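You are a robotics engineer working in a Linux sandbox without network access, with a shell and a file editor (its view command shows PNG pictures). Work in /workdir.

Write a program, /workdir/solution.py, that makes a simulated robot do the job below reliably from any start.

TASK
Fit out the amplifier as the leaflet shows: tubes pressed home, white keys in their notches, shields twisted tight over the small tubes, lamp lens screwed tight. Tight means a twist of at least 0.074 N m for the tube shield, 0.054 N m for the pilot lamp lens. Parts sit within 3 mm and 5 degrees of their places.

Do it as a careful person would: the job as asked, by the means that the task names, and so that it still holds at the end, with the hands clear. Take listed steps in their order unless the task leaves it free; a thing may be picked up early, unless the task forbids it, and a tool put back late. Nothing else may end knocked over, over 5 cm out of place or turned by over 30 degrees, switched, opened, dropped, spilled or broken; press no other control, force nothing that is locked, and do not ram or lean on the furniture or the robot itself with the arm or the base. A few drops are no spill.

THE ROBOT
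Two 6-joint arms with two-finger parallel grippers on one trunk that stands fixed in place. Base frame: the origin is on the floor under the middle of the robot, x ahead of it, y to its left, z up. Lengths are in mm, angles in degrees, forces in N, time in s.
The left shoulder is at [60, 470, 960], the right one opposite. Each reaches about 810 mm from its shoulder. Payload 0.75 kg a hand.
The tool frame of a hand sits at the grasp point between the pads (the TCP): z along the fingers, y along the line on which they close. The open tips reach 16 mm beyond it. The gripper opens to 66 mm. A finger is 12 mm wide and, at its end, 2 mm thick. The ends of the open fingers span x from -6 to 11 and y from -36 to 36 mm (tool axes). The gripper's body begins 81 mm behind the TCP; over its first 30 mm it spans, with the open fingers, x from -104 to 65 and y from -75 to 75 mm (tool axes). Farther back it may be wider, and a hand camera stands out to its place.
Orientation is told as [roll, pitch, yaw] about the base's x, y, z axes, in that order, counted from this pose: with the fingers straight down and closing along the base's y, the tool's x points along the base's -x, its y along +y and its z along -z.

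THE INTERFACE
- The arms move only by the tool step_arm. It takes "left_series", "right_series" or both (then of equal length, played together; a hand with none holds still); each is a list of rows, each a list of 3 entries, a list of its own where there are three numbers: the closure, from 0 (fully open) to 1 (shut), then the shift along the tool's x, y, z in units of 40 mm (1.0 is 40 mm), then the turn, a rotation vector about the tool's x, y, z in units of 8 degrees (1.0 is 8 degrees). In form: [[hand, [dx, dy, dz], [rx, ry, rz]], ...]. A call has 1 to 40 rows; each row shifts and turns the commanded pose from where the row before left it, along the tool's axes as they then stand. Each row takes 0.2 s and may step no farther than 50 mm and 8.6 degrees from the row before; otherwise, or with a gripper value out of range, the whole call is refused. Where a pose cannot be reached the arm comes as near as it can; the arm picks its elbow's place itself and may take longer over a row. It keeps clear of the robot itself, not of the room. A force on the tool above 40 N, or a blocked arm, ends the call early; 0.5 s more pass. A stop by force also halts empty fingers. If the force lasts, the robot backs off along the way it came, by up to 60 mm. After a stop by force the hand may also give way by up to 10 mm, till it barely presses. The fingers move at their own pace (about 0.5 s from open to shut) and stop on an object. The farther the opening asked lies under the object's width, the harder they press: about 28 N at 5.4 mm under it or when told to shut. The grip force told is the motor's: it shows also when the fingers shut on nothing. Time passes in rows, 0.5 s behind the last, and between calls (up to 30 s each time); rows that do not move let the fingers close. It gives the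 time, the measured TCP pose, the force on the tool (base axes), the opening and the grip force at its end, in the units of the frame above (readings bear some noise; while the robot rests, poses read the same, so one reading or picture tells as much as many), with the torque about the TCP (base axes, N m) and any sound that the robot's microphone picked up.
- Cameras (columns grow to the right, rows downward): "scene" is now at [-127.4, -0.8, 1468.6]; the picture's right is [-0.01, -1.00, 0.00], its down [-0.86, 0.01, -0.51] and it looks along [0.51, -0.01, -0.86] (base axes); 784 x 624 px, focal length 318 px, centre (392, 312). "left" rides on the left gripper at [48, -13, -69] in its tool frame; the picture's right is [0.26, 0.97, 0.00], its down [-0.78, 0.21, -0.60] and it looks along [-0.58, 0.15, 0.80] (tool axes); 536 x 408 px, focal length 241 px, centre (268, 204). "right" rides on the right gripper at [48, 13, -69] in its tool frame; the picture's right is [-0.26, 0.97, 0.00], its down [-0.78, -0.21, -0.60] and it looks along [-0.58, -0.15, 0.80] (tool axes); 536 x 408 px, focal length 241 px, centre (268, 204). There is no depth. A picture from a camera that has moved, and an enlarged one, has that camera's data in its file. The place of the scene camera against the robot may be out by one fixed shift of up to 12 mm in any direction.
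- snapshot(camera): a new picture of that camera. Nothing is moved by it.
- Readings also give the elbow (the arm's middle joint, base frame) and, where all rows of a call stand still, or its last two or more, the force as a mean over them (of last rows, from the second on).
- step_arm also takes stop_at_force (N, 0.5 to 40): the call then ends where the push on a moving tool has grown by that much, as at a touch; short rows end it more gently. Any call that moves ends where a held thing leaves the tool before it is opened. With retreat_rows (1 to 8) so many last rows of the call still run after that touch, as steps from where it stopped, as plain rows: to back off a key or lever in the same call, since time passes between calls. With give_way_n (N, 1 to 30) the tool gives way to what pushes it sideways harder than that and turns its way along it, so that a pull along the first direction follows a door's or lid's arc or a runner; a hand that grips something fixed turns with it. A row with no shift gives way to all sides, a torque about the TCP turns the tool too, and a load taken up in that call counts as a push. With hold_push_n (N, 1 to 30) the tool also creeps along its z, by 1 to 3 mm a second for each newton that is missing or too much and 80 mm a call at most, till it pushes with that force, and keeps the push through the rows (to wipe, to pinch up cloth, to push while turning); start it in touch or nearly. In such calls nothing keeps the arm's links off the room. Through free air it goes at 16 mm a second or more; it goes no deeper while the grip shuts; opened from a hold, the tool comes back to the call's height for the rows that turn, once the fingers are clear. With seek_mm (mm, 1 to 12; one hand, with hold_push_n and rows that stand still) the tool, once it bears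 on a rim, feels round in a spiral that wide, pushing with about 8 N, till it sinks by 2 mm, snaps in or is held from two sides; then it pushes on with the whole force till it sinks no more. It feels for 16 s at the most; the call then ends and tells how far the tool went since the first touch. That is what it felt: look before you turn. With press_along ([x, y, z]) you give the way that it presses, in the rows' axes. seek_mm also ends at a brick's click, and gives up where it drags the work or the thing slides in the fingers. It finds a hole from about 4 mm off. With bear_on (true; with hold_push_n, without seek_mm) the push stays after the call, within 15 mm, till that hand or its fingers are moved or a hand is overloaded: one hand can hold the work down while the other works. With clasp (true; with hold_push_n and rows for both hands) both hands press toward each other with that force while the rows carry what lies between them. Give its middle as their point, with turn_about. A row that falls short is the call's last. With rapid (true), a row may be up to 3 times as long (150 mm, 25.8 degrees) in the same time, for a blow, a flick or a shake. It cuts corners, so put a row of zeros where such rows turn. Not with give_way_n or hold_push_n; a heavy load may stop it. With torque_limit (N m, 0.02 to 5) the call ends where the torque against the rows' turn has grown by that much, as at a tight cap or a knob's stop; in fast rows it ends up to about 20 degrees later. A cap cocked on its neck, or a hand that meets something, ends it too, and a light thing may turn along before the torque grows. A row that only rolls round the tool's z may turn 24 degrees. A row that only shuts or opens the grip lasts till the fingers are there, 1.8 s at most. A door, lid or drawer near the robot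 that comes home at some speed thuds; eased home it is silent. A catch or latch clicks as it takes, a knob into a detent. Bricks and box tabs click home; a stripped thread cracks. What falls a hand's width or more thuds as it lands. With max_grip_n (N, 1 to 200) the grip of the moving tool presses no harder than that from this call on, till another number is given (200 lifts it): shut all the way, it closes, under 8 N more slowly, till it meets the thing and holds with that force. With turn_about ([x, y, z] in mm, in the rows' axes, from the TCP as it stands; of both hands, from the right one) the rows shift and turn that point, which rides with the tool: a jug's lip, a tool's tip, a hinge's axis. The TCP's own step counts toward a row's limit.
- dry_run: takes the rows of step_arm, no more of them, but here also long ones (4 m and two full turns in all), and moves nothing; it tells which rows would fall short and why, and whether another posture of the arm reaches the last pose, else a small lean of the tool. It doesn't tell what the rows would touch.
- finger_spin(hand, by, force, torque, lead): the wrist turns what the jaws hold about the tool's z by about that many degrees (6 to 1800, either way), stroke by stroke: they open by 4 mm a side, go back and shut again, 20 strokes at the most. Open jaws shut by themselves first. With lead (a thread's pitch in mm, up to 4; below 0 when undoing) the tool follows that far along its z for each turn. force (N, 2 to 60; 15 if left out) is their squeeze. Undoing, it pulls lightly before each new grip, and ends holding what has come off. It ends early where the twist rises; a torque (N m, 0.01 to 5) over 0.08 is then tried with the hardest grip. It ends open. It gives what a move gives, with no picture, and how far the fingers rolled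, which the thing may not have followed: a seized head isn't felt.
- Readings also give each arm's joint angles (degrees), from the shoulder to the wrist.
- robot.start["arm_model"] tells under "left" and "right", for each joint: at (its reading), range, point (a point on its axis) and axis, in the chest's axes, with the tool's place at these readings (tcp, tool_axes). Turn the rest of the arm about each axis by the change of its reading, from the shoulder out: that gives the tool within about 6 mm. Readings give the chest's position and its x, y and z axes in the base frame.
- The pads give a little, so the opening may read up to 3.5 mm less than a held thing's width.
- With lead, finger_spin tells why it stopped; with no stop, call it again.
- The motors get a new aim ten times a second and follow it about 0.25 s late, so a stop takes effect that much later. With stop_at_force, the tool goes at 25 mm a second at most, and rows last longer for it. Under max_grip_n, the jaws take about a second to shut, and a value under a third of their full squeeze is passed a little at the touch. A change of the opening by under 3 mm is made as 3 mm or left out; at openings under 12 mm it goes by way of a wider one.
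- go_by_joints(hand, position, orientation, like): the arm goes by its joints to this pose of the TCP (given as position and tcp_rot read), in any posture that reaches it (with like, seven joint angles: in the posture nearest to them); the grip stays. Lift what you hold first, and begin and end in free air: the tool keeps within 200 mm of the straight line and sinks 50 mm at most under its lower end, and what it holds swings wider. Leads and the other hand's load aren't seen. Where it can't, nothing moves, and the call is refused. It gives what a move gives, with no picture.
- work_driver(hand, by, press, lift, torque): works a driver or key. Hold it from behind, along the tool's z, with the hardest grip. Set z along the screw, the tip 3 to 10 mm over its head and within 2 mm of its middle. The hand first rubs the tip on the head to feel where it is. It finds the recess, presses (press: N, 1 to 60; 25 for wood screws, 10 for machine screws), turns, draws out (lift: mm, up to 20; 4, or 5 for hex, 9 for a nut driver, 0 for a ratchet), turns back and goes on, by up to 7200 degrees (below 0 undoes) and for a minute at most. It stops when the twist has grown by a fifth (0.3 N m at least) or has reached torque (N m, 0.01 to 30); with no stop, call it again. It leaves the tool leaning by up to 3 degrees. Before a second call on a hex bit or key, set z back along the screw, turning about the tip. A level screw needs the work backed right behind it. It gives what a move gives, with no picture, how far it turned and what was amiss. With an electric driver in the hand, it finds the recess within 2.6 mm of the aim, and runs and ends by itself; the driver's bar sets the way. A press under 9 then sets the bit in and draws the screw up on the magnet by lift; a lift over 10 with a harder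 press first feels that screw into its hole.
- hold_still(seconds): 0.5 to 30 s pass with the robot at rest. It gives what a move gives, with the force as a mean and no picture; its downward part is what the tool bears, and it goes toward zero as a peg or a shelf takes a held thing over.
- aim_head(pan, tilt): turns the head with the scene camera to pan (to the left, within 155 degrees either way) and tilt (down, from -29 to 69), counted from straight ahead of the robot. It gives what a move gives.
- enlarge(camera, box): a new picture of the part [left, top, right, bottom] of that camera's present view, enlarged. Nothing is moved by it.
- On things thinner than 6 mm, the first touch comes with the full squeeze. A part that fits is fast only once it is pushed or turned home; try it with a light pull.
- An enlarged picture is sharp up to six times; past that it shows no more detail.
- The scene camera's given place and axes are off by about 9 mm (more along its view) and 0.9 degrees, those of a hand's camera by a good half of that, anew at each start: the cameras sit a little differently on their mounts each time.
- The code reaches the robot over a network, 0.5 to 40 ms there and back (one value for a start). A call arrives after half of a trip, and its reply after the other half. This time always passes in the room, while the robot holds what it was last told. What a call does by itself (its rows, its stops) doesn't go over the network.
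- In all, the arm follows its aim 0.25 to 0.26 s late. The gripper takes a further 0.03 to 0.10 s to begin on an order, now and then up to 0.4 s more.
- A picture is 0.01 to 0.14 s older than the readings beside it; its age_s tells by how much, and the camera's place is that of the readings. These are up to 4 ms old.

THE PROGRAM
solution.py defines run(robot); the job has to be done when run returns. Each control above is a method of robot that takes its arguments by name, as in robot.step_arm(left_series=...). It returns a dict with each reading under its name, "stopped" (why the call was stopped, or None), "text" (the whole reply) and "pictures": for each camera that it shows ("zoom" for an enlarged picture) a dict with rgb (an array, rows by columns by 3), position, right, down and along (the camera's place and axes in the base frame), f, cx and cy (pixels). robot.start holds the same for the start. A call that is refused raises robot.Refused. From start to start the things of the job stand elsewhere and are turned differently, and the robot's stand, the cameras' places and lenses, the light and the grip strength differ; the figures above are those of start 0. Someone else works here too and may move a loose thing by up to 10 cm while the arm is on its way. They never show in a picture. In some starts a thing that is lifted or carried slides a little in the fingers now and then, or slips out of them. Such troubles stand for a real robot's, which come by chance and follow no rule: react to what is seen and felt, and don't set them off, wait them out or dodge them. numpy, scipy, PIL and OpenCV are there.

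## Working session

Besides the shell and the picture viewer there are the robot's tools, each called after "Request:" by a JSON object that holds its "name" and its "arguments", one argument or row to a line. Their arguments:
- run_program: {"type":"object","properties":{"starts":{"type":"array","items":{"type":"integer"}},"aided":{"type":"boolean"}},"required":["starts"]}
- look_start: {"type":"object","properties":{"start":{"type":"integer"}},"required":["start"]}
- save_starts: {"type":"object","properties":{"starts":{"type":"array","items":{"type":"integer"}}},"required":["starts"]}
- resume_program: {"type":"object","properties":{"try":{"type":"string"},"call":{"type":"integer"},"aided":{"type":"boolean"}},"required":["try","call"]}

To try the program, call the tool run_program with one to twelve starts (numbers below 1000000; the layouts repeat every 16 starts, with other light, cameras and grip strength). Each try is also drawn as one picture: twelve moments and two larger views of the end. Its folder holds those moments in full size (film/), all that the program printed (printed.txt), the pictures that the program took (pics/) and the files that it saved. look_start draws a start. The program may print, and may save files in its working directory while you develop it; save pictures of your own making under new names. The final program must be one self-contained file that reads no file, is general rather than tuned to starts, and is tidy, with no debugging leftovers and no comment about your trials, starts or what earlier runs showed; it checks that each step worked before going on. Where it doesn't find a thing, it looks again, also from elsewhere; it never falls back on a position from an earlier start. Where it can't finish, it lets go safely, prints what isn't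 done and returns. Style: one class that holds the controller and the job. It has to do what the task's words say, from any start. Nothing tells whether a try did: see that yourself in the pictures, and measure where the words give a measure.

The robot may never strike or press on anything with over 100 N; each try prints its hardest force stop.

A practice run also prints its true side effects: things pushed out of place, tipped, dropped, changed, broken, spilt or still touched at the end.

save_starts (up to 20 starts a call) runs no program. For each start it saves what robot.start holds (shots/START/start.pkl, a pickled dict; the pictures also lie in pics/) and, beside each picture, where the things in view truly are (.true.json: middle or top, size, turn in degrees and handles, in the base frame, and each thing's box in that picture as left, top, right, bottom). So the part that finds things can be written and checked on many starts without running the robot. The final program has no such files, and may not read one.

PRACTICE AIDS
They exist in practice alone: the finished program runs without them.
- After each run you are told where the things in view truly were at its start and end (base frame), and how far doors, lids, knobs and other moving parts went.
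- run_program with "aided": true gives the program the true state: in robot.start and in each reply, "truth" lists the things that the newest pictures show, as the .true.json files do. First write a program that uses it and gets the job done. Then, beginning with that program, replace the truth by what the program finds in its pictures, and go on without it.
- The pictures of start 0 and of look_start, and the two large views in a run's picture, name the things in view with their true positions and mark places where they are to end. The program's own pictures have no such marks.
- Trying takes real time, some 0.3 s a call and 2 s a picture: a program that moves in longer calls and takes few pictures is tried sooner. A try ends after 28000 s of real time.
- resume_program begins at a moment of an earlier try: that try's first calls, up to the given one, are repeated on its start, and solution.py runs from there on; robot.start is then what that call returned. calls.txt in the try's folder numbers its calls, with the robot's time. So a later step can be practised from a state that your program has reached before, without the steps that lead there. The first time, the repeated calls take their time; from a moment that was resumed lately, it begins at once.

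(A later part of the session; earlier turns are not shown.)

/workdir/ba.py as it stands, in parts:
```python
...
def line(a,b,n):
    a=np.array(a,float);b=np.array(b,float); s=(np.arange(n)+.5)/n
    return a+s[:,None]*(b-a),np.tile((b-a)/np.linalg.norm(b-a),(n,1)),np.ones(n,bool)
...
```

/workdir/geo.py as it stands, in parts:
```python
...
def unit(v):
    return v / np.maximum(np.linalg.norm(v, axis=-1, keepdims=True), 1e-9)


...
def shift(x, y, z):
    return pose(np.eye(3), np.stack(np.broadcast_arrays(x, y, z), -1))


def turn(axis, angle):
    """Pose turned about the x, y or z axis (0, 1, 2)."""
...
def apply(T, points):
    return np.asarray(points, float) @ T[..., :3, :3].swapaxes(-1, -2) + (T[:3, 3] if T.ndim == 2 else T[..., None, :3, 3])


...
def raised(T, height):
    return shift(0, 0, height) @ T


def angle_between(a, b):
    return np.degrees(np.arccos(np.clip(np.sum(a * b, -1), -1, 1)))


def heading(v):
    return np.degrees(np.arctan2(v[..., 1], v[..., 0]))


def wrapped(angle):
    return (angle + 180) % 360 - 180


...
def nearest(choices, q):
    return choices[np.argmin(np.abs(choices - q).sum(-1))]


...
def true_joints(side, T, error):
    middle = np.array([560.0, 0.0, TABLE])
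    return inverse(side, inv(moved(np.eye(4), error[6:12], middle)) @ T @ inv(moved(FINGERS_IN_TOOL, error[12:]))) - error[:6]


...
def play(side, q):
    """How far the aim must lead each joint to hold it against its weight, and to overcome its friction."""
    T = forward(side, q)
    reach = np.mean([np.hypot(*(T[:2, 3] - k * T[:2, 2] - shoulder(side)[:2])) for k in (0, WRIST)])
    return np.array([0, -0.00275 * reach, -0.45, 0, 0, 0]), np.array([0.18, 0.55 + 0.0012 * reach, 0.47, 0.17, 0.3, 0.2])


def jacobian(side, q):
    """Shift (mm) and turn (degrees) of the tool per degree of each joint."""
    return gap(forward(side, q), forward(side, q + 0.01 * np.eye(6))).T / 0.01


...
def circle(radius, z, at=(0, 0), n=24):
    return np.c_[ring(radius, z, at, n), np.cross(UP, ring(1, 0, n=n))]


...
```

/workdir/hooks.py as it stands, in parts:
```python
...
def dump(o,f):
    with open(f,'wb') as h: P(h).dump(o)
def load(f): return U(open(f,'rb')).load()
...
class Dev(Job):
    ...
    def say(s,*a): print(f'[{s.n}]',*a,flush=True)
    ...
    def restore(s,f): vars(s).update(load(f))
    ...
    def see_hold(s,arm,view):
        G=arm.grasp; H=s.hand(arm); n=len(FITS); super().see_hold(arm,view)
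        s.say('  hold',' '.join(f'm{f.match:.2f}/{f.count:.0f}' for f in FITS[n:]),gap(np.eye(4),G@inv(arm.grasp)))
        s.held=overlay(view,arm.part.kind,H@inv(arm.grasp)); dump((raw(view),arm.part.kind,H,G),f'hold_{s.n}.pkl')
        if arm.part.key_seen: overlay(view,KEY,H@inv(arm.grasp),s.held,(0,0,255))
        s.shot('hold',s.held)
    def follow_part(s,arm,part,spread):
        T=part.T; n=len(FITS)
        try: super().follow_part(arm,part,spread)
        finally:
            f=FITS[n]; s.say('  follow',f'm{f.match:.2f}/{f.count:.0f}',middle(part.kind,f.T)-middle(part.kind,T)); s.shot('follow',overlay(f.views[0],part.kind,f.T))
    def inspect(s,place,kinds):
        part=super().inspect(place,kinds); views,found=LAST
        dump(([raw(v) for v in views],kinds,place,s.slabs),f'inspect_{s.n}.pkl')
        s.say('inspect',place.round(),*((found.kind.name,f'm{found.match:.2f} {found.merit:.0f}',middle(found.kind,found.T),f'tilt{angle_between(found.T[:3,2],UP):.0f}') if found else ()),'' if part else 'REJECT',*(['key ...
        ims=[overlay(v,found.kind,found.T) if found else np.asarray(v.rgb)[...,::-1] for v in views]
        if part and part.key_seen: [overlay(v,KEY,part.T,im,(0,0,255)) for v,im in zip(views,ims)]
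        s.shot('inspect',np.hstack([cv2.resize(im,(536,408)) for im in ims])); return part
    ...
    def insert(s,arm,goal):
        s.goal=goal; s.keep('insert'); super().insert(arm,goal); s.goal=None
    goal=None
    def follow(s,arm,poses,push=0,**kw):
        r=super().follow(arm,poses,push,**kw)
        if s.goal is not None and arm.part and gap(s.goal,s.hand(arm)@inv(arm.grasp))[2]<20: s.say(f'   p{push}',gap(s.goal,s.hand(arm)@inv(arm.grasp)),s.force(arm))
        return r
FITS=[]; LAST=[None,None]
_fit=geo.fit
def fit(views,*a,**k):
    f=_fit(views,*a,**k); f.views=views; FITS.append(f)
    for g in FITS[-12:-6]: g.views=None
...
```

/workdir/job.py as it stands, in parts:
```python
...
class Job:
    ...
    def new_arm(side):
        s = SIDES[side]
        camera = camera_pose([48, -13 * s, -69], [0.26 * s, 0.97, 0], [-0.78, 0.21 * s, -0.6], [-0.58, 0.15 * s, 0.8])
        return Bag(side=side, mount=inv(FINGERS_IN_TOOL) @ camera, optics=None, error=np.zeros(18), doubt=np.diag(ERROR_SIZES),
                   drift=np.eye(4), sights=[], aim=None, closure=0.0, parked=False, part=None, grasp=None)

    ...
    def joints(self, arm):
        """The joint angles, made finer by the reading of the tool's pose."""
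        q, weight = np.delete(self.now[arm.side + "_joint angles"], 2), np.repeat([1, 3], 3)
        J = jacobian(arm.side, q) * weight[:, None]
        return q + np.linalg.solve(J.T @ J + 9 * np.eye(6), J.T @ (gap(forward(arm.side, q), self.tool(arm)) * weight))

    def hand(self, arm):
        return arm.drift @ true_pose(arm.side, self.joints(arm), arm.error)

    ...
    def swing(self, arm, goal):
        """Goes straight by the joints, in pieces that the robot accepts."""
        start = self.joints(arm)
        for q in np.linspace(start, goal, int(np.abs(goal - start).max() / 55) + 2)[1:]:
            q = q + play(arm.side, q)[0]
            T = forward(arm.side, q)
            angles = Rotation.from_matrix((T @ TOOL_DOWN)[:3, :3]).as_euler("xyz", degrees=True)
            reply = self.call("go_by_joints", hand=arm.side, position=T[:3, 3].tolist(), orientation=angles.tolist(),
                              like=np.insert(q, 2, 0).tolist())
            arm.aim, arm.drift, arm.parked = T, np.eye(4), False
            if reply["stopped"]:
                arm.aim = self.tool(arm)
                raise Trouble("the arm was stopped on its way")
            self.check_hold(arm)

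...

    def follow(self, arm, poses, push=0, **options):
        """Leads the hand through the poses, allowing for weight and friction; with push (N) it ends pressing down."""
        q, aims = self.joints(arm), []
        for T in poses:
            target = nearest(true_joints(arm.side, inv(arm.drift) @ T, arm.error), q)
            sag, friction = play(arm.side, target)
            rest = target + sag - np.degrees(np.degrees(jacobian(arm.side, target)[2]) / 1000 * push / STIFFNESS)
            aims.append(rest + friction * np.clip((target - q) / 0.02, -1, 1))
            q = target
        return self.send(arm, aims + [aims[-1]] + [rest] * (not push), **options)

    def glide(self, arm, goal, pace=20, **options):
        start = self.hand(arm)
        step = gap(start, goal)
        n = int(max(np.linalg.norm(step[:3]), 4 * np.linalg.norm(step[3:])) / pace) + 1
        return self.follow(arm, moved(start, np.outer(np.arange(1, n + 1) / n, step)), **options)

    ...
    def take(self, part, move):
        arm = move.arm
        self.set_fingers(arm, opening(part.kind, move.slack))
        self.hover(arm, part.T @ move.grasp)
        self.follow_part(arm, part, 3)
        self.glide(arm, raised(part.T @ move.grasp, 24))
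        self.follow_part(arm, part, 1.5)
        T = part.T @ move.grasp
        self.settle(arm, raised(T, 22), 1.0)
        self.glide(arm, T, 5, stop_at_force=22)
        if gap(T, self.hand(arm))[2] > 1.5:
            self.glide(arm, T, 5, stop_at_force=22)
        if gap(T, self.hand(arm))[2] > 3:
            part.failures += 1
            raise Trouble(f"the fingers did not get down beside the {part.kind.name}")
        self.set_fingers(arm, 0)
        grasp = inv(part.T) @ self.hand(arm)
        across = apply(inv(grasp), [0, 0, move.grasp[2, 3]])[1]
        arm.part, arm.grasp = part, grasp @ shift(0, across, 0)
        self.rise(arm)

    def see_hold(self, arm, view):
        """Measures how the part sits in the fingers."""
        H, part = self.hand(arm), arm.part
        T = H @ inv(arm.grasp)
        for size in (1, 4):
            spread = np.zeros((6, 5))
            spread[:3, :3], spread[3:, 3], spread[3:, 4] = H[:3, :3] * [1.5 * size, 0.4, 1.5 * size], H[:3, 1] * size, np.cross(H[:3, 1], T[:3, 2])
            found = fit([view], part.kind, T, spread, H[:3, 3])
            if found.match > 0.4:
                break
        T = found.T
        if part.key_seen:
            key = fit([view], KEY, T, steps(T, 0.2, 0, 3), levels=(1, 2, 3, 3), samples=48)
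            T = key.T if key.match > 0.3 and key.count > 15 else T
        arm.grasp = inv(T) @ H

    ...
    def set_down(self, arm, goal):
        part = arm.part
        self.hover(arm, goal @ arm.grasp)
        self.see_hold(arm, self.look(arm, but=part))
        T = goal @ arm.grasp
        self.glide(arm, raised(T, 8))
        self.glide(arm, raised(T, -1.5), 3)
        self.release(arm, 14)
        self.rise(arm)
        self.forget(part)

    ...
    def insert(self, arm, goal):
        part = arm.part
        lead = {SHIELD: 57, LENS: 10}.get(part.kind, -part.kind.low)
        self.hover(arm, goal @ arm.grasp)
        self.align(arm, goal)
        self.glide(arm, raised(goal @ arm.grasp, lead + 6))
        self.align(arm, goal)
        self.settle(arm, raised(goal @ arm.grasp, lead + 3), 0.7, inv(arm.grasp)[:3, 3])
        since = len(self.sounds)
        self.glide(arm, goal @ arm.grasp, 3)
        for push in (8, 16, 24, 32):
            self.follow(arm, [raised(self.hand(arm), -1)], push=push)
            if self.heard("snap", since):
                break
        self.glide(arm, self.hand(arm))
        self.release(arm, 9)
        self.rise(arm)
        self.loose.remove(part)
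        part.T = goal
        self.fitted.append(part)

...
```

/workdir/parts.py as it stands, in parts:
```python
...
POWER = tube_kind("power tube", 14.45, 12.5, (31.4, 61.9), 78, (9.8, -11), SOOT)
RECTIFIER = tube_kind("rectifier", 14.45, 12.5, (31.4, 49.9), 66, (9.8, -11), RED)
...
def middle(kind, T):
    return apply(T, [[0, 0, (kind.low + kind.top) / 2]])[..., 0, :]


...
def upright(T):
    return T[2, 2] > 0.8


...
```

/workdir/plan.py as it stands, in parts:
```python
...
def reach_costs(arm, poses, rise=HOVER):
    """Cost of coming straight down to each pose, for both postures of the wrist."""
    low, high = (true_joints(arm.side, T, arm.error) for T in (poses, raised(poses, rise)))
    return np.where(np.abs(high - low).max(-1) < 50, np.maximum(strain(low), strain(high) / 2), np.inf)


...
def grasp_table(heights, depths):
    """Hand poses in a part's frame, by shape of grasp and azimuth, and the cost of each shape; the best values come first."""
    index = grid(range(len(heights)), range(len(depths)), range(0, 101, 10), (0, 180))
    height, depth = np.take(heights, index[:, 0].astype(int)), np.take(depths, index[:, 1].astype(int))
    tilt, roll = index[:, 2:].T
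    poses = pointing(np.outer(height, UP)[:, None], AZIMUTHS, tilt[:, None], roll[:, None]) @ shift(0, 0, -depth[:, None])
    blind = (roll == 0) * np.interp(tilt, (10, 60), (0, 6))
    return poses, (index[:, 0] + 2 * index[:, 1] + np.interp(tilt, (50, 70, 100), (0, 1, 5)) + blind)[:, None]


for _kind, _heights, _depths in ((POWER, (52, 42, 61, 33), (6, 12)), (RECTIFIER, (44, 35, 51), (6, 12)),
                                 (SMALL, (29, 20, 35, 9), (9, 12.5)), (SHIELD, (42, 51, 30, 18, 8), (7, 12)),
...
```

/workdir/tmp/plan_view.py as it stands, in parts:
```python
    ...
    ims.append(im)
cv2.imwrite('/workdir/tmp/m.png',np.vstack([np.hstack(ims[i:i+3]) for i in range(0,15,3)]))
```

```bash
cd /workdir/runs/023_start25 && head -60 printed.txt | cut -c1-190; grep -n "^\[26" printed.txt | cut -c1-200; cat > /workdir/m.py <<'E'
import sys,cv2,glob,numpy as np
# usage: m.py cols width patterns...
cols,w=int(sys.argv[1]),int(sys.argv[2]); fs=[f for p in sys.argv[3:] for f in sorted(glob.glob(p))]
ims=[]
for f in fs:
    im=cv2.imread(f); im=cv2.resize(im,(w,int(im.shape[0]*w/im.shape[1])),interpolation=cv2.INTER_AREA); cv2.putText(im,f.split('/')[-1][:14],(3,14),0,.45,(0,255,255),1); ims.append(im)
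h=max(i.shape[0] for i in ims); ims=[np.pad(i,((0,h-i.shape[0]),(0,0),(0,0))) for i in ims]; ims+=[ims[0]*0]*(-len(ims)%cols)
cv2.imwrite('/workdir/tmp/m.png',np.vstack([np.hstack(ims[i:i+cols]) for i in range(0,len(ims),cols)]))
E
python /workdir/m.py 2 800 'o*inspect.jpg'
```

```text
[36]   learn left m0.68 n695 [-15.3  -6.3   3.7  -5.2   4.7   5.4]
[36]   learn left m0.72 n407 [ 0.7 -0.6  0.5 -0.2  0.1  0.1]
[36]   learn left m0.73 n586 [ 0.4  0.6  0.2  0.1  0.1 -0. ]
[36]   learn left m0.71 n602 [ 0.6 -0.5  0.2 -0.1  0.3 -0.1]
[36]   learn left m0.70 n631 [ 0.2 -0.9 -0.2 -0.   0.   0. ]
[68]   learn right m0.65 n651 [-13.6 -18.3  -1.5  -0.7   2.8   0.4]
[68]   learn right m0.65 n627 [-0.   0.9 -0.  -0.1 -0.2  0. ]
[68]   learn right m0.66 n529 [-0.  -0.2  0.2 -0.1  0.3 -0. ]
[68]   learn right m0.69 n605 [ 0.3  0.4  0.3  0.2 -0.1 -0. ]
[68]   learn right m0.66 n580 [-0.2 -0.2 -0.1  0.1 -0.2  0. ]
[68] STATE advance power tube t=71 cpu=9
[88] inspect [516. 301. 793.] power tube m0.46 146 [518.6 300.6 793.2] tilt0  key 126 True
[99] inspect [516. 230. 788.] rectifier m0.49 136 [520.8 230.4 786.9] tilt0  key -153 True
[107] inspect [513. 370. 793.] power tube m0.47 149 [517.  370.1 794. ] tilt1  key 7 False
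[118] inspect [459. 300. 780.] small tube m0.46 93 [458.3 298.7 779.7] tilt1 
[126] inspect [407. 402. 751.] small tube m0.32 65 [409.7 402.6 750.5] tilt92 
[133] inspect [368. 281. 767.] small tube m0.37 82 [380.3 279.3 748.5] tilt85 
[133] take power tube left cost 0/2 beta30 cam^ slack14 -> seat
[139]   follow m0.50/94 [-0.4 -0.   0.1]
[141]   follow m0.55/66 [-0.  1.  0.]
[146]   took F[ 4.1 -0.3 -1.4] M[0.02, 0.13, -0.05] w27.7 g32.8 [-0.2  0.4  0.1  0.1 -0.1 -0.1]
[146] STATE insert
[152]   hold m0.38/58 m0.35/67 m-0.17/28 [ 2.4 -4.   1.4 -3.3 -2.4 -0. ]
[152]   learn left m0.68 n438 [ 0.7  0.7 -1.1 -0.1  0.3 -0.1]
[153]    p0 [-0.9  1.1 15.8  0.2  0.2  0. ] F[-3.2  4.1 -1.8] M[-0.1, -0.14, 0.03] w27.6 g32.6
[154]   hold m0.34/70 m0.27/72 m-0.07/25 [ 1.8 -3.1  2.2 -2.4 -1.3  0. ]
[154]   learn left m0.74 n390 [-0.2  0.6 -0.6 -0.1  0.2 -0.1]
[155]    p0 [-0.5  0.3 17.3 -0.1 -0.1 -0. ] F[-6.5  3.9 -0.8] M[-0.04, -0.17, 0.01] w27.6 g33.1
[156]    p0 [ 0.4  0.3 18.4  0.  -0.3  0.1] F[-4.   2.2 -0.8] M[-0.01, 0.01, -0.01] w27.6 g33.1
[157]    p0 [ 0.6 -0.2 17.6  0.1 -0.3  0. ] F[ 1.1 -1.2 -0.3] M[0.1, 0.07, 0.0] w27.6 g32.8
[158]    p0 [ 0.3 -1.1 15.2 -0.1 -0.2 -0.1] F[-6.1  4.8 -1.7] M[-0.11, -0.04, 0.03] w27.6 g33.3
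[159]    p0 [-0.4 -0.4 16.3  0.   0.1  0.1] F[-5.9  4.8 -0.5] M[-0.14, -0.11, 0.02] w27.6 g33.1
[160]    p0 [ 0.5 -0.3 15.   0.1 -0.  -0.1] F[-4.   4.3 -1. ] M[-0.08, -0.11, 0.02] w27.6 g33.5
[161]    p0 [ 4.3 -4.2 11.9 -1.  -1.2 -0.1] F[ 7.2 -6.2  8.1] M[0.04, -0.03, -0.01] w27.6 g33.0
[162]    p8 [ 4.7 -4.6 11.8 -1.1 -1.2 -0. ] F[-8.   6.4 11.6] M[-0.08, -0.12, 0.05] w27.6 g32.6
[163]    p16 [ 5.5 -6.6 11.4 -1.4 -1.6 -0. ] F[ 0.1  0.6 20.6] M[-0.04, -0.18, 0.0] w27.6 g33.0
[164]   heard: snap
[164]    p24 [ 2.4 -2.8 -1.4 -0.6 -0.5  0.1] F[-2.7  2.9 22.8] M[-0.07, -0.05, -0.01] w27.4 g32.8
[165]    p0 [ 1.6 -2.8 -1.4 -0.3 -0.  -0.2] F[-12.7  10.1  -6.1] M[-0.02, -0.33, 0.12] w27.4 g33.2
[167] STATE advance power tube t=199 cpu=45
[167] take power tube left cost 0/12 beta0 camv slack14 -> stand
[178]   follow m0.53/196 [-2.1  1.3 -0.6]
[180]   follow m0.47/213 [ 0.1  0.1 -0.3]
[184]   took F[ 3.6 -0.5 -0.5] M[0.02, 0.19, 0.05] w27.4 g33.0 [-0.7 -0.1  0.   0.1  0.1 -0.1]
[193]   hold m0.35/208 m0.38/210 [-0.8 -0.  -0.2 -0.3  2.2  0. ]
[197] STATE advance power tube t=236 cpu=46
[212] inspect [321.  -1. 784.] power tube m0.50 164 [322.2  -3.3 784.2] tilt0  key 35 True
[212] take power tube left cost 0/12 beta0 camv slack14 -> stand
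[221]   follow m0.38/198 [-2.  -1.7  0.1]
[223]   follow m0.45/196 [ 0.5  2.  -0.3]
[230]   took F[ 3.5 -7.2 -0.7] M[0.17, 0.09, 0.01] w27.4 g33.3 [-0.2 -0.  -0.8 -0.2 -0.  -0.1]
[235]   hold m0.34/201 m0.33/206 m0.10/75 [ 3.1  1.2 -2.7  1.5  1.  -0. ]
[239] STATE advance power tube t=291 cpu=51
[249] inspect [319.   1. 781.] power tube m0.49 162 [310.3  -0.2 784.2] tilt0  key -180 True
[249] take power tube right cost 0/0 beta40 cam^ slack14 -> seat
[258]   follow m0.59/168 [ 1.5  0.3 -0.2]
[260]   follow m0.51/137 [-0.1 -0.9 -0. ]
Traceback (most recent call last):
57:[260]   follow m0.51/137 [-0.1 -0.9 -0. ]
```

View /workdir/tmp/m.png

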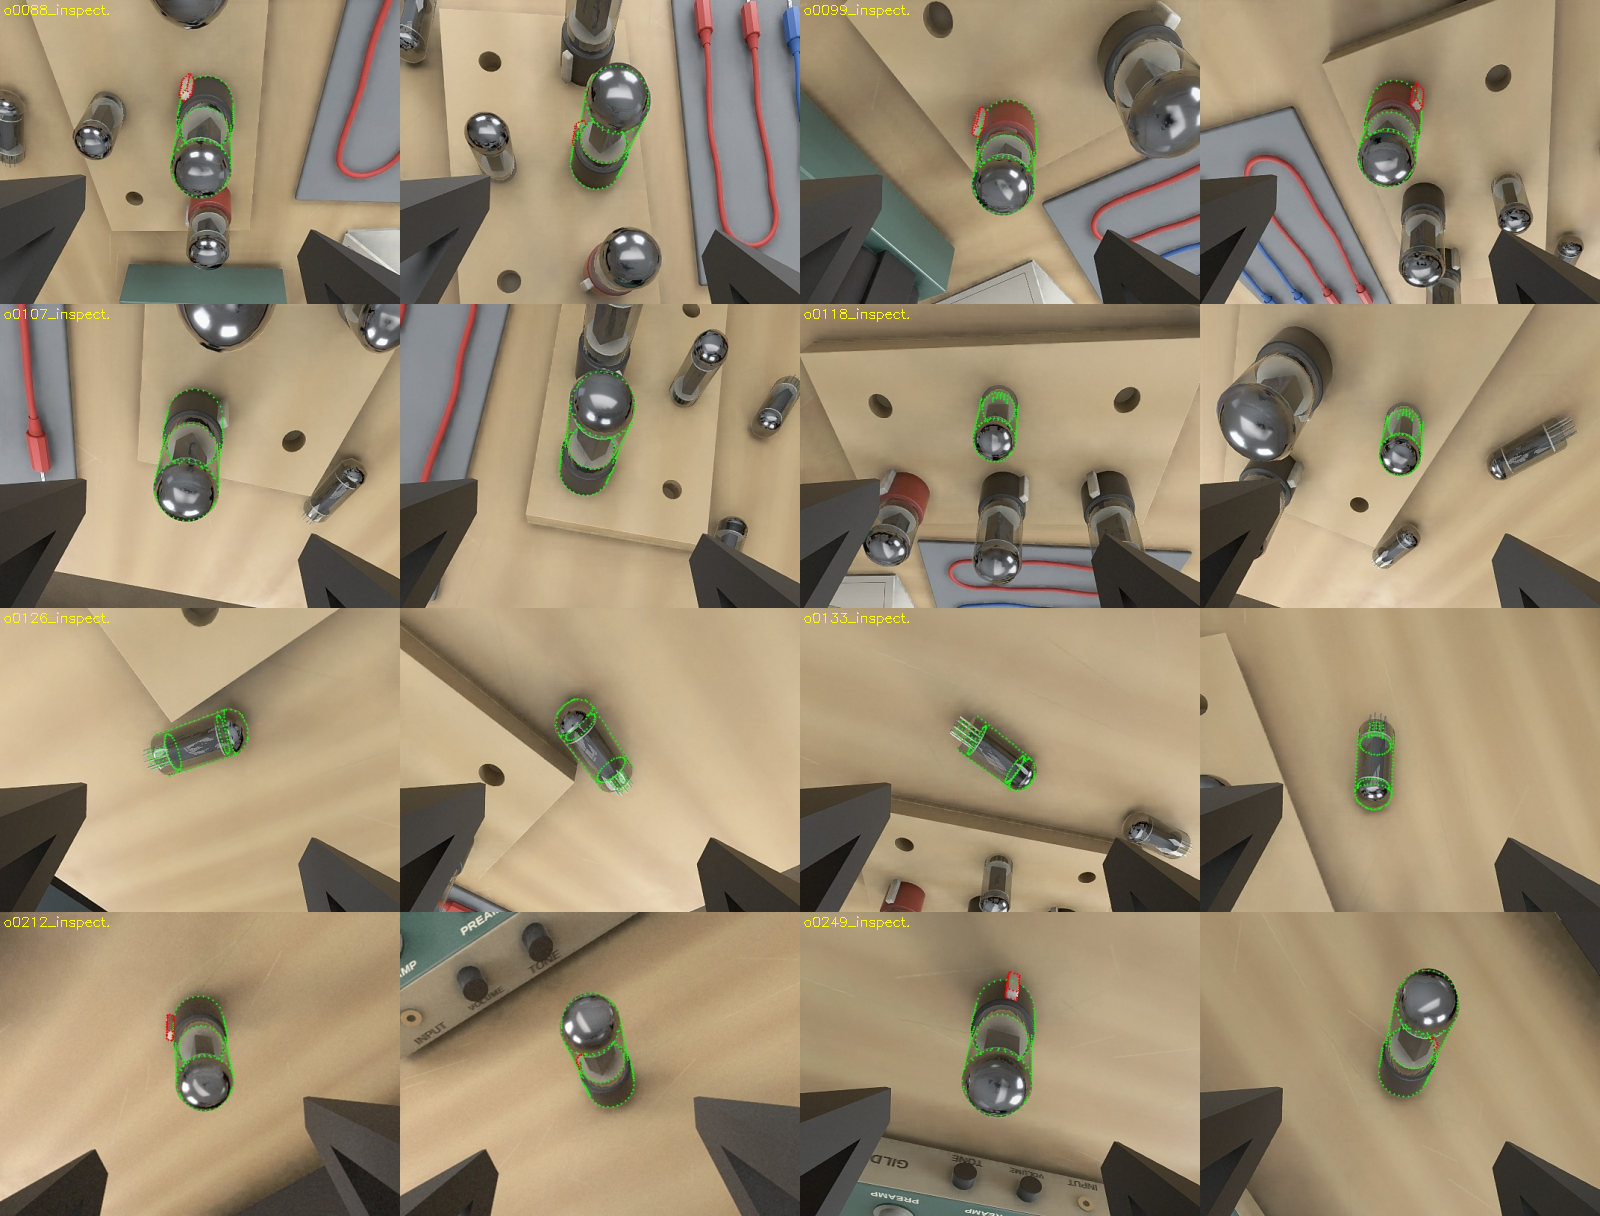

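```bash
cd /workdir/runs/023_start25 && python /workdir/m.py 3 536 'o*align.jpg' 'o0193_hold.jpg' 'o0235_hold.jpg' 'o0141*' 'o0260*'; sed -n '258,270p' calls.txt | cut -c1-150
```

```text
258 314.4 s enlarge
259 315.6 s step_arm
260 315.6 s enlarge
261 316.4 s step_arm
262 317.2 s step_arm
263 317.9 s step_arm
264 318.6 s step_arm
265 319.3 s step_arm
266 320.1 s step_arm
267 320.8 s step_arm
268 322.6 s step_arm
```

View /workdir/tmp/m.png

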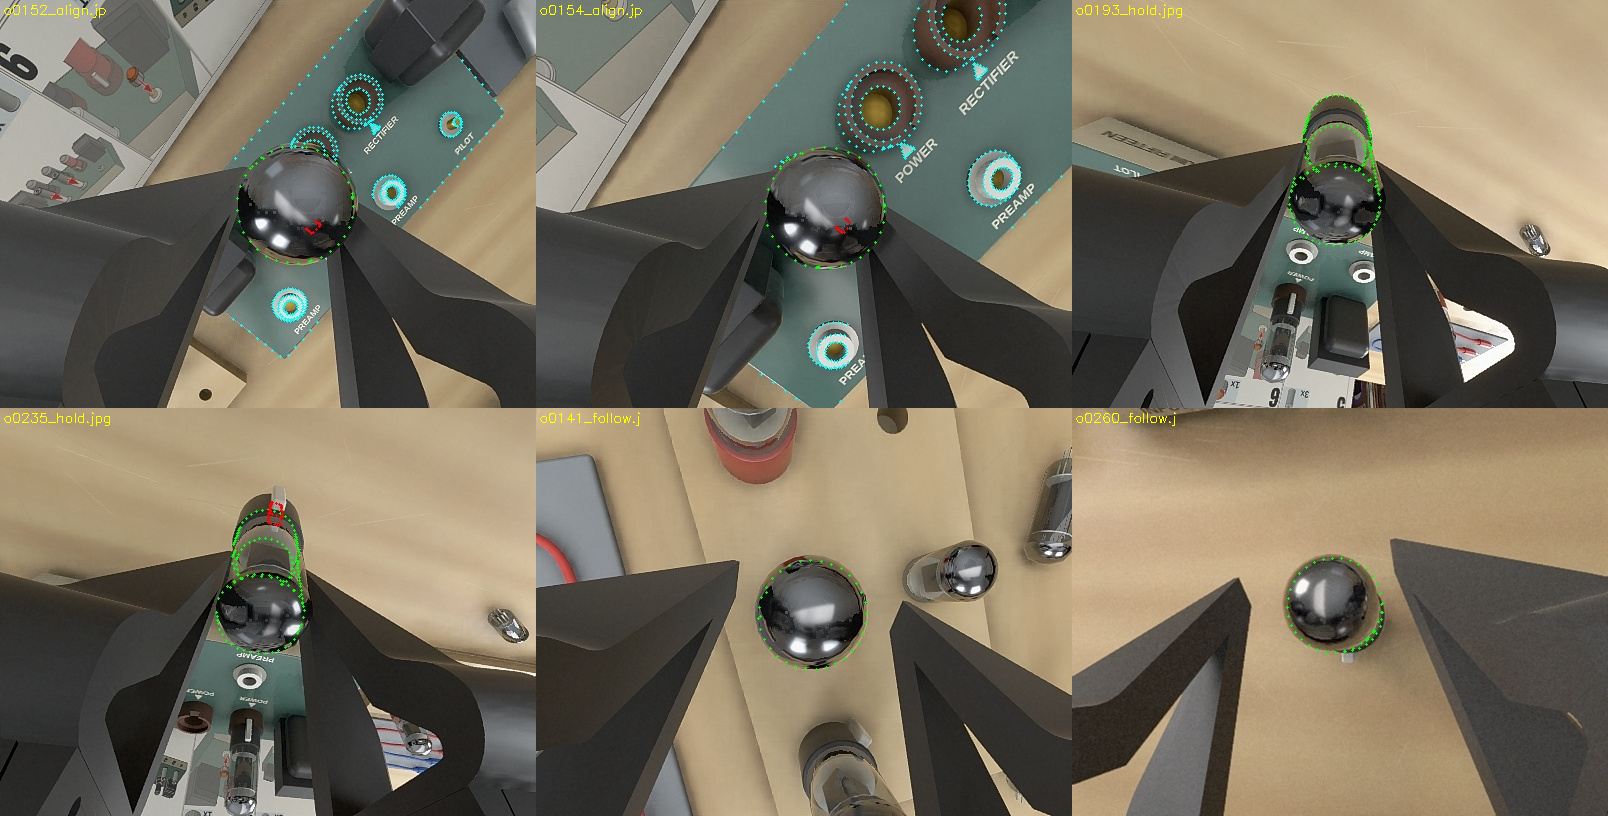

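```bash
cd /workdir && python - <<'E'
s=open('plan.py').read()
old=s[s.index("    blind = (roll == 0)"):s.index("for _kind, _heights")]
new='''    eyes = apply(poses[:, 0], [(48, 0, -69)])[:, 0]
    endwise = np.interp(angle_between(unit(eyes - np.outer(height, UP)), UP), (10, 35), (7, 0)) + (roll == 180)
    foot = inv(poses[:, 0])[:, :3, 3] - (48, 0, -69)
    cut_off = np.interp(np.degrees(np.arctan2(foot[:, 0], foot[:, 2])), (-4, 10), (0, 4))
    return poses, (index[:, 0] + 2 * index[:, 1] + np.interp(tilt, (50, 70, 100), (0, 1, 5)) + endwise + cut_off)[:, None]


'''
s=s.replace(old,new)
s=s.replace("(POWER, (52, 42, 61, 33), (6, 12)), (RECTIFIER, (44, 35, 51), (6, 12))","(POWER, (45, 53, 37, 61), (6, 12)), (RECTIFIER, (42, 35, 50), (6, 12))")
open('plan.py','w').write(s)
s=open('job.py').read()
old=s[s.index("    def follow(self"):s.index("    def glide(self")]
new='''    def follow(self, arm, poses, push=0, free=True, **options):
        """Leads the hand through the poses, allowing for weight and friction; with push (N) it ends pressing down.

        What a joint falls short by in free air is added to its lead for the next move in that direction."""
        q, aims = self.joints(arm), []
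        for T in poses:
            target = nearest(true_joints(arm.side, inv(arm.drift) @ T, arm.error), q)
            sag, friction = play(arm.side, target)
            rest = target + sag - np.degrees(np.degrees(jacobian(arm.side, target)[2]) / 1000 * push / STIFFNESS)
            moving = np.clip(np.outer([1, -1], target - q) / 0.01, 0, 1)
            aims.append(rest + np.sum(moving * (np.outer([1, -1], friction) + arm.leads), 0))
            q = target
        stopped = self.send(arm, aims + [aims[-1]] + [rest] * (not push), **options)
        if free and not (push or stopped):
            arm.leads = np.clip(arm.leads + 0.7 * (moving > 0.99) * (q - self.joints(arm)), -0.8, 0.8)
        return stopped

'''
s=s.replace(old,new)
s=s.replace("drift=np.eye(4), sights=[],","drift=np.eye(4), leads=np.zeros((2, 6)), sights=[],")
s=s.replace("arm.aim, arm.drift, arm.parked = T, np.eye(4), False","arm.aim, arm.drift, arm.leads, arm.parked = T, np.eye(4), np.zeros((2, 6)), False")
s=s.replace("self.glide(arm, T, 5, stop_at_force=22)","self.glide(arm, T, 5, free=False, stop_at_force=22)")
s=s.replace("self.glide(arm, raised(T, -1.5), 3)","self.glide(arm, raised(T, -1.5), 3, free=False)")
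s=s.replace("self.glide(arm, goal @ arm.grasp, 3)","self.glide(arm, goal @ arm.grasp, 3, free=False)")
s=s.replace("self.glide(arm, self.hand(arm))","self.glide(arm, self.hand(arm), free=False)")
s=s.replace("for size in (1, 4):","for size in (0.3,):")
open('job.py','w').write(s)
s=open('hooks.py').read()
s=s.replace('''        r=super().follow(arm,poses,push,**kw)
''','''        q0=s.joints(arm); L=arm.leads.copy(); r=super().follow(arm,poses,push,**kw); q=s.joints(arm)
        tg=[nearest(true_joints(arm.side,inv(arm.drift)@T,arm.error),q) for T in poses[-2:]]
        with open('moves.pkl','ab') as h: pickle.dump(dict(n=s.n,side=arm.side,q0=q0,tg=tg,q=q,L=L,aims=s.aims,push=push,free=kw.get('free',True),stop=r,held=bool(arm.part),miss=gap(poses[-1],s.hand(arm)),F=s.now[arm.side+'_wrist_force'],M=s.now[arm.side+'_wrist_torque']),h)
''')
s=s.replace('''    goal=None
''','''    goal=None
    def send(s,arm,aims,**kw): s.aims=aims; return super().send(arm,aims,**kw)
    def truth(s,kind,T):
        ts=[t for t in s.now.get('truth') or [] if kind.name.split()[0] in t['name'] and 'board' not in t['name']]; c=[t for t in s.now.get('truth') or [] if 'chassis' in t['name']]
        if c: s.M=s.amplifier.T@inv(shift(*c[0]['centre'][:2],TABLE+DECK)@turn(2,c[0]['yaw']+90)@shift(6,0,0)); s.dyaw=heading(s.M[:3,0])
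        if not ts or s.M is None: return ''
        t=min(ts,key=lambda t:np.linalg.norm(apply(s.M,t['centre'])-middle(kind,T)))
        return f"| true-est {apply(s.M,t['centre'])-middle(kind,T)} tilt {t['tilt']}/{angle_between(T[:3,2],UP):.0f}"+(f" key{wrapped(t['yaw']+90+s.dyaw-heading(T[:3,0])):.0f}" if kind.keyed and upright(T) else '')
    M=None
''')
s=s.replace("gap(np.eye(4),G@inv(arm.grasp)))","gap(np.eye(4),G@inv(arm.grasp)),s.truth(arm.part.kind,H@inv(arm.grasp)))")
s=s.replace("middle(part.kind,f.T)-middle(part.kind,T));","middle(part.kind,f.T)-middle(part.kind,T),s.truth(part.kind,f.T));")
s=s.replace("if part and part.kind.keyed and upright(part.T) else []))","if part and part.kind.keyed and upright(part.T) else []),s.truth(part.kind,part.T) if part else '')")
s=s.replace("s.say(f'   p{push}'","s.verbose and s.say(f'   p{push}'")
open('hooks.py','w').write(s)
E
cat > solution.py <<'E'
import sys; sys.path.insert(0,'/workdir')
from hooks import *
def run(robot):
    j=Dev(robot); j.verbose=1
    try: j.run()
    except Trouble as e: j.say('TROUBLE',e)
    print('\n'*40)
E
python -c "import hooks"
```

```text
(no output)
```

Request:
{"name": "run_program", "arguments": {
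  "starts": [25],
  "aided": true
}}

```text
start 25: the program ran to its end; ended at 600 s after 499 calls; force stops 0; side effects: amp shield2 is still touched; picture: runs/024_start25/film.png
truly, at the start (base frame, mm): amplifier chassis middle [520.0, -15.0, 801.0], turned -90.0 degrees; power tube middle [524.0, 380.0, 793.0], turned -48.0 degrees; power tube middle [527.0, 313.0, 793.0], turned -143.0 degrees; rectifier tube middle [530.0, 241.0, 787.0], turned -63.0 degrees; small glass tube middle [390.0, 288.0, 750.0], turned -23.0 degrees; small glass tube middle [468.0, 309.0, 779.0], turned -88.0 degrees; small glass tube middle [418.0, 412.0, 750.0], turned 79.0 degrees; tube shield middle [591.0, -253.0, 753.0], turned -15.0 degrees; tube shield middle [478.0, -283.0, 763.0], turned 79.0 degrees; tube shield middle [443.0, -355.0, 762.0], turned -57.0 degrees; pilot lamp lens middle [487.0, -374.0, 758.0], turned 33.0 degrees; tube holder middle [500.0, 310.0, 749.0], turned -88.0 degrees; shield board middle [505.0, -305.0, 744.0], turned -90.0 degrees
truly, at the end (base frame, mm): amplifier chassis middle [520.0, -15.0, 801.0], turned -90.0 degrees; power tube middle [556.0, -15.0, 841.0], turned -91.0 degrees; power tube middle [556.0, 43.0, 841.0], turned -90.0 degrees; rectifier tube middle [556.0, -73.0, 835.0], turned -90.0 degrees; small glass tube middle [480.0, 30.0, 824.0], turned -15.0 degrees; small glass tube middle [480.0, 100.0, 824.0], turned -88.0 degrees; small glass tube middle [480.0, -40.0, 824.0], turned -159.0 degrees; tube shield middle [591.0, -253.0, 753.0], turned -15.0 degrees; tube shield middle [478.0, -283.0, 763.0], turned 79.0 degrees; tube shield middle [495.0, -67.0, 1052.0], turned -98.0 degrees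; pilot lamp lens middle [487.0, -374.0, 758.0], turned 33.0 degrees; amplifier leaflet middle [771.0, -5.0, 873.0], turned -84.0 degrees; shield board middle [505.0, -305.0, 744.0], turned -90.0 degrees
l tube t=476 cpu=61
[400] inspect [387. 407. 750.] small tube m0.37 84 [399.6 403.1 750.1] tilt90  | true-est [0.7 0.8 0.9] tilt 90/90
[400] take small tube left cost 6/6 beta50 camv slack9 -> seat
[405]   follow m0.39/187 [ 0.6  0.7 -0. ] | true-est [0.1 0.1 1. ] tilt 90/91
[407]   follow m0.37/186 [ 0.3  0.2 -0.5] | true-est [-0.1 -0.2  1.5] tilt 90/91
[412]   took F[-1.   0.9 -1.1] M[0.05, 0.04, -0.03] w19.2 g32.8 [ 0.5  0.   0.9 -0.  -0.2 -0. ]
[412] STATE insert
[419]   hold m0.35/168 [ 0.2 -0.3 -0.2 -0.4 -0.2  0. ] | true-est [-1.   0.6  1.3] tilt 3/2
[419]   learn left m0.49 n178 [-0.2  0.   0.3  0.   0.1 -0. ]
[420]    p0 [-3.   0.9 10.8  0.   0.3  0.1] F[-1.8  4.2 -0.9] M[-0.1, -0.02, -0.12] w19.2 g32.8
[421]   hold m0.36/169 [ 0.2  0.  -0.2 -0.6 -0.1 -0. ] | true-est [-1.4  0.   1.2] tilt 1/1
[421]   learn left m0.61 n291 [ 0.1  0.6 -0.3 -0.   0.2 -0. ]
[422]    p0 [ 0.5  0.3 10.6 -0.3  0.1  0.3] F[ 1.5 -3.3 -1.5] M[0.03, 0.05, 0.02] w19.2 g32.7
[423]    p0 [ 0.8  0.2  0.   0.1 -0.1 -0.1] F[ 2.7 -4.3 -1.3] M[0.06, 0.01, 0.07] w19.2 g33.1
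[424]    p8 [ 1.   0.1 -0.2  0.2 -0.2 -0.4] F[ 0.3 -0.3 11.1] M[0.06, -0.05, 0.12] w19.2 g33.4
[425]   heard: snap
[425]    p16 [ 1.6  0.2 -1.3  0.  -0.2 -0.2] F[ 1.5 -0.9 17.8] M[-0.05, 0.14, 0.08] w19.2 g33.4
[426]    p0 [ 1.3 -0.2 -1.4  0.1 -0.1 -0.3] F[ 1.3  1.5 -0.5] M[-0.13, 0.01, -0.16] w19.2 g33.2
[428] STATE advance shield t=518 cpu=64
[447] inspect [ 430. -369.  755.] shield m0.70 168 [ 425.4 -364.6  762.3] tilt89  | true-est [-0.8 -0.7 -0.3] tilt 89/89
[455] inspect [ 458. -292.  764.] shield m0.56 131 [ 461.3 -293.2  762.7] tilt90  | true-est [-1.1 -0.5  0.3] tilt 90/90
[462] inspect [ 467. -384.  759.] lens m0.51 92 [ 468.4 -384.4  756.9] tilt12  | true-est [-0.1 -0.4  1.1] tilt 0/12
[477] inspect [615. 228. 756.] shield m0.33 55 [617.4 232.1 744.7] tilt81  | true-est [ -43.8 -496.9    8.3] tilt 90/81
[477] take shield right cost 2/5 beta60 camv slack14 -> seat
[486]   follow m0.78/117 [ 0.3 -0.2 -0.2] | true-est [-1.1 -0.5 -0.1] tilt 89/89
[488]   follow m0.75/117 [-0.1 -0.2  0.1] | true-est [-1.  -0.3 -0.1] tilt 89/89
[492]   took F[ 5.6  1.  -0.1] M[-0.05, 0.05, -0.03] w25.2 g33.0 [ 0.9 -0.  -0.3 -0.   0.2  0.1]
[492] STATE insert
[494] REFUSED go_by_joints it found no way there; nothing moved
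[496] REFUSED go_by_joints it found no way there; nothing moved
[498] REFUSED go_by_joints it found no way there; nothing moved
[499] TROUBLE no free way for the arm
```

```bash
cd /workdir/runs/024_start25 && grep -v "STATE\|^$" printed.txt | head -112 | grep -v " p0 \| learn" | cut -c1-160 | sed 's/F\[.*M\[[^]]*\]//' ; cd /workdir; python - <<'E'
from hooks import *
def moves(f):
    out=[]
    with open(f,'rb') as h:
        while True:
            try: out.append(pickle.load(h))
            except EOFError: return out
M=moves('runs/024_start25/moves.pkl')
print(' '.join(f"{np.hypot(*m['miss'][:2]):.1f}/{m['miss'][2]:.1f}"+('' if m['free'] else '*') for m in M if not m['push']))
st=load('runs/024_start25/state_492.pkl'); print(M[-1]['q'])
E
```

```text
[88] inspect [516. 300. 793.] power tube m0.46 135 [517.4 300.2 792. ] tilt0  key 126 True | true-est [-2.   1.5  1. ] tilt 0/0 key0
[99] inspect [513. 369. 793.] power tube m0.50 157 [515.1 370.4 792.5] tilt0  key -139 True | true-est [-2.1 -1.6  0.5] tilt 0/0 key0
[107] inspect [520. 231. 787.] rectifier m0.55 160 [519.4 230.2 786.2] tilt0  key 0 False | true-est [-1.8 -0.5  0.8] tilt 0/0 key-153
[117] inspect [407. 401. 751.] small tube m0.39 93 [408.2 401.9 750.1] tilt89  | true-est [-0.9  0.  -0.1] tilt 90/89
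[126] inspect [456. 298. 779.] small tube m0.46 91 [457.3 298.5 779.1] tilt0  | true-est [-1.  -0.1 -0.1] tilt 0/0
[134] inspect [377. 277. 751.] small tube m0.39 91 [378.3 278.  750. ] tilt90  | true-est [-0.3  0.1 -0. ] tilt 90/90
[134] take power tube left cost 1/2 beta30 camv slack14 -> seat
[141]   follow m0.52/132 [-0.   0.3  0.2] | true-est [-2.   1.2  0.8] tilt 0/0 key0
[143]   follow m0.43/257 [ 0.3 -0.1  0.1] | true-est [-2.3  1.4  0.7] tilt 0/0 key0
[147]   took  w27.2 g32.8 [-0.   0.1 -1.9 -0.2  0.1 -0.2]
[153]   hold m0.36/258 m0.71/65 [-0.   0.6  0.   0.3 -0.1  0.2] | true-est [-2.1 -0.2  0.9] tilt 1/1 key-0
[155]   hold m0.36/257 m0.68/64 [ 0.  -0.1 -0.1  0.   0.1 -0.8] | true-est [-2.7  0.2  1. ] tilt 0/0 key1
[163]   heard: snap
[163]    p8 [ 1.3 -0.7 -0.6 -0.6  0.1 -0.2]  w27.2 g33.3
[166] take power tube left cost 1/3 beta50 camv slack14 -> seat
[174]   follow m0.56/40 [ 0.8  1.3 -0. ] | true-est [-2.9 -2.8  0.5] tilt 0/1 key0
[176]   follow m0.39/204 [-0.1  0.1 -0.4] | true-est [-2.  -1.7  0.9] tilt 0/0 key0
[179]   took  w27.2 g33.4 [ 0.4 -0.1  1.3 -0.5 -0.   0.1]
[185]   hold m0.34/251 m0.47/61 [ 1.2  1.2 -0.2  1.2 -0.1  2. ] | true-est [-3.1  0.4  2.1] tilt 1/1 key-0
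[187]   hold m0.30/250 m0.50/61 [-0.6  0.3  0.3  0.1  0.4  0.7] | true-est [-2.9 -0.4  1.9] tilt 0/1 key-1
[195]   heard: snap
[195]    p8 [ 2.4  0.4 -1.1 -0.1 -0.8 -0.7]  w27.0 g33.1
[198] take rectifier left cost 0/14 beta10 camv slack14 -> stand
[207]   follow m0.61/166 [-2.  -0.7 -0.1] | true-est [-0.8  0.3  0.9] tilt 0/3 key-152
[209]   follow m0.49/182 [-0.5  0.2 -0.2] | true-est [-0.3  0.   1.1] tilt 0/5 key-152
[213]   took  w26.9 g32.1 [-0.5 -0.1 -0.5  0.1  0.1  0.2]
[222]   hold m0.33/201 [-0.5  0.5 -0.   0.4  0.2  0. ] | true-est [-0.6 -0.3  1.8] tilt 5/1 key-153
[241] inspect [321.  -1. 779.] rectifier m0.46 125 [316.5  -3.3 778. ] tilt2  key 20 False | true-est [ 0.8  2.1 -0. ] tilt 0/2 key8
[241] take rectifier left cost 0/14 beta10 camv slack14 -> stand
[250]   follow m0.54/182 [-0.7  0.2 -0.6] | true-est [1.5 1.9 0.5] tilt 0/1 key8
[252]   follow m0.50/202 [ 0.5  0.9 -0.2] | true-est [1.  1.  0.8] tilt 0/0 key8
[258]   took  w27.2 g33.2 [ 0.  -0.   1.6  0.1  0.2  0.2]
[264]   hold m0.33/200 [ 1.1  0.7  0.7  0.6 -0.1 -0. ] | true-est [-3.2 -1.2  0.8] tilt 1/2 key8
[283] inspect [321.  -0. 778.] rectifier m0.51 146 [319.4  -2.1 777.7] tilt0  key -172 True | true-est [-1.2 -0.2  0.3] tilt 0/0 key0
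[283] take rectifier right cost 0/2 beta30 camv slack14 -> seat
[289]   follow m0.40/202 [ 1.6 -0.2  0.4] | true-est [-2.8  0.  -0.1] tilt 0/1 key0
[291]   follow m0.33/244 [ 0.5 -0.3 -0.5] | true-est [-3.3  0.3  0.5] tilt 0/1 key0
[298]   took  w27.4 g32.7 [-0.6  0.   1.   0.   0.1 -0.2]
[303]   hold m0.35/235 m0.41/75 [ 0.1 -0.1  0.1 -0.4 -0.1  0.3] | true-est [-3.6 -0.6  0.2] tilt 3/1 key-0
[305]   hold m0.34/236 m0.52/75 [ 0.   0.  -0.5  0.3 -0.1 -0. ] | true-est [-3.9 -0.   1.1] tilt 1/0 key0
[311]   heard: snap
[311]    p8 [ 2.1 -0.3 -0.5  0.1 -0.7  0.1]  w27.4 g33.0
[314] take small tube left cost 0/0 beta10 camv slack14 -> seat
[324]   follow m0.51/140 [-1.4  0.2  0.1] | true-est [ 0.4 -0.3 -0.1] tilt 0/1
[326]   follow m0.48/153 [-0.1 -0.   0.5] | true-est [ 0.5 -0.3 -0.7] tilt 0/1
[330]   took  w19.5 g33.1 [ 0.4 -0.  -1.   0.   0.1  0.1]
[333]   hold m0.29/160 [-0.1 -0.2 -0.2 -0.4 -0.1 -0. ] | true-est [ 0.2 -0.4  0.2] tilt 2/1
[335]   hold m0.25/161 [ 0.1 -0.1 -0.1 -0.3 -0.2 -0. ] | true-est [0.3 0.3 0.1] tilt 1/0
[342]    p8 [-0.1 -0.3  1.2  0.   0.1 -0.1]  w19.5 g32.8
[343]   heard: snap
[343]    p16 [ 0.   0.2  0.2 -0.2  0.2 -0.2]  w19.5 g32.7
[346] take small tube left cost 2/2 beta50 camv slack14 -> seat
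[353]   follow m0.44/187 [-0.5 -0.4  0.2] | true-est [ 0.2  0.5 -0.2] tilt 90/91
[355]   follow m0.40/187 [-0.1 -0.3 -0.6] | true-est [0.3 0.8 0.4] tilt 90/92
[360]   took  w19.0 g33.1 [-0.5  0.   0.5 -0.2 -0.2 -0.2]
[366]   hold m0.33/163 [ 0.1  0.5  0.2  0.6  0.  -0. ] | true-est [-1.   0.   1.2] tilt 2/0
[368]   hold m0.30/164 [ 0.3 -0.  -0.2  0.   0.  -0. ] | true-est [-1.6 -0.2  1.3] tilt 1/0
[375]    p8 [ 0.9  0.3  0.6  0.1 -0.  -0.3]  w19.0 g32.5
[376]   heard: snap
[376]    p16 [ 1.8  0.6 -0.4  0.1 -0.2 -0.4]  w19.0 g33.5
[379] drag small tube left cost 5 [-19.3   5.2   0. ] from [408.2 401.9 750.1]
1.2/0.9 0.5/0.7 0.8/-2.0* 1.4/-2.8 1.1/0.8 0.7/-3.0 0.9/-2.9 0.5/2.4 0.5/1.3 0.7/2.9 0.9/-2.5 0.9/4.2* 0.4/0.1* 0.8/9.2 0.6/-0.9 3.0/1.4* 1.6/-1.7 1.1/0.4 1.1/1.4 1.1/1.6 2.2/4.3 1.5/1.3 0.5/1.6 1.3/-3.4 0.5/-0.2* 0.5/-0.1* 0.6/4.0 0.3/0.6 0.9/0.2 0.9/-0.2* 0.4/-2.8 1.3/-0.9 0.6/1.7* 1.1/-0.3 1.2/-0.9 2.1/2.9 0.6/0.2 1.2/1.6* 0.6/1.3* 1.2/-3.8 0.6/-3.0 0.4/0.7* 1.0/-1.1 0.7/-0.2 1.0/0.2 1.4/-3.4 1.5/-0.0 0.3/0.3 1.1/0.6* 1.0/0.1 0.2/0.1 0.9/0.5 1.0/-2.0 0.2/-2.7 0.4/-0.7 0.8/4.5* 0.3/0.3* 1.7/-0.7 0.2/0.7 0.6/1.0 0.8/-1.0* 2.4/0.7 0.5/-0.2 0.7/-0.1 0.7/-0.5 0.6/1.6 1.6/-3.1 0.3/0.7 0.7/2.1* 0.3/-0.1* 0.5/-3.3 2.0/0.3 1.1/0.0 0.6/-0.1 1.7/0.6* 1.1/-2.0 1.8/-0.3 0.9/-0.6 0.7/-1.5 0.6/-0.4 0.8/-1.2 0.3/-0.5 0.6/0.8* 0.5/-0.0* 1.0/3.7 0.6/-0.1 0.8/1.0 1.3/-0.1 3.0/0.5 1.8/0.0 0.3/-0.8 1.5/-0.6* 0.9/-0.5 2.9/-2.1 0.8/0.6 0.7/-0.0* 0.5/-0.1* 0.9/0.4 2.1/-0.1 0.6/1.3 0.5/-1.2* 0.9/-5.5
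[ 22.3  40.6  78.2  -8.8  87.2 -12.4]
```

```bash
cd /workdir; cat >> hooks.py <<'E'
def moves(f):
    out=[]
    with open(f,'rb') as h:
        while True:
            try: out.append(pickle.load(h))
            except EOFError: return out
E
cat > tmp/an.py <<'E'
import sys; sys.path.insert(0,'/workdir')
from hooks import *
import glob
np.set_printoptions(precision=2)
M=[m for f in sys.argv[1:] for g in glob.glob(f) for m in moves(g) if not m['push'] and not m['stop'] and m['free']]
print(len(M))
im=np.full((2*300,6*260,3),255,np.uint8)
for m in M:
    sd,q=m['side'],m['q']; J=jacobian(sd,q); W=np.r_[m['F'],m['M']]
    tau=J.T@(W*np.repeat([0.18/np.pi,1],3))
    rest=m['aims'][-1]-q; sag,fr=play(sd,q); lead=m['aims'][-2]-q-sag; d=q-m['q0']
    for j in range(6):
        col=(0,0,255) if sd=='left' else (255,0,0)
        cv2.circle(im,(int(j*260+130+np.degrees(tau[j]/STIFFNESS[j])*60),int(150-(rest[j]-sag[j])*60)),2,col,-1)
        cv2.circle(im,(int(j*260+130+np.sign(d[j])*np.log1p(abs(d[j])*10)*22),int(450-lead[j]*60)),2,col,-1)
for j in range(6):
    for y in (150,450):
        for k in (-1,0,1): cv2.line(im,(j*260+10,y+60*k),(j*260+250,y+60*k),(200,200,200))
        cv2.line(im,(j*260+130,y-140),(j*260+130,y+140),(200,200,200))
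cv2.imwrite('/workdir/tmp/m.png',im)
E
python tmp/an.py runs/024_start25/moves.pkl; sed -n '492,500p' runs/024_start25/calls.txt | cut -c1-200; python - <<'E'
from hooks import *
class R: start={}
j=Dev(R); j.restore('runs/024_start25/state_492.pkl'); arm=j.arms[1]; T=j.goal@arm.grasp
print(reach_costs(arm,T)); q=true_joints('right',raised(T,70),arm.error); print(q, T[:3,3])
E
```

```text
78
492 595.4 s step_arm
493 596.5 s go_by_joints
494 598.2 s go_by_joints
495 599.0 s go_by_joints
496 600.0 s go_by_joints
[2.2 1.4]
[[  62.2   49.    60.   -63.8   28.4   77. ]
 [  62.2   49.    60.   116.2  -34.1 -103. ]] [461.7  86.7 842.3]
```

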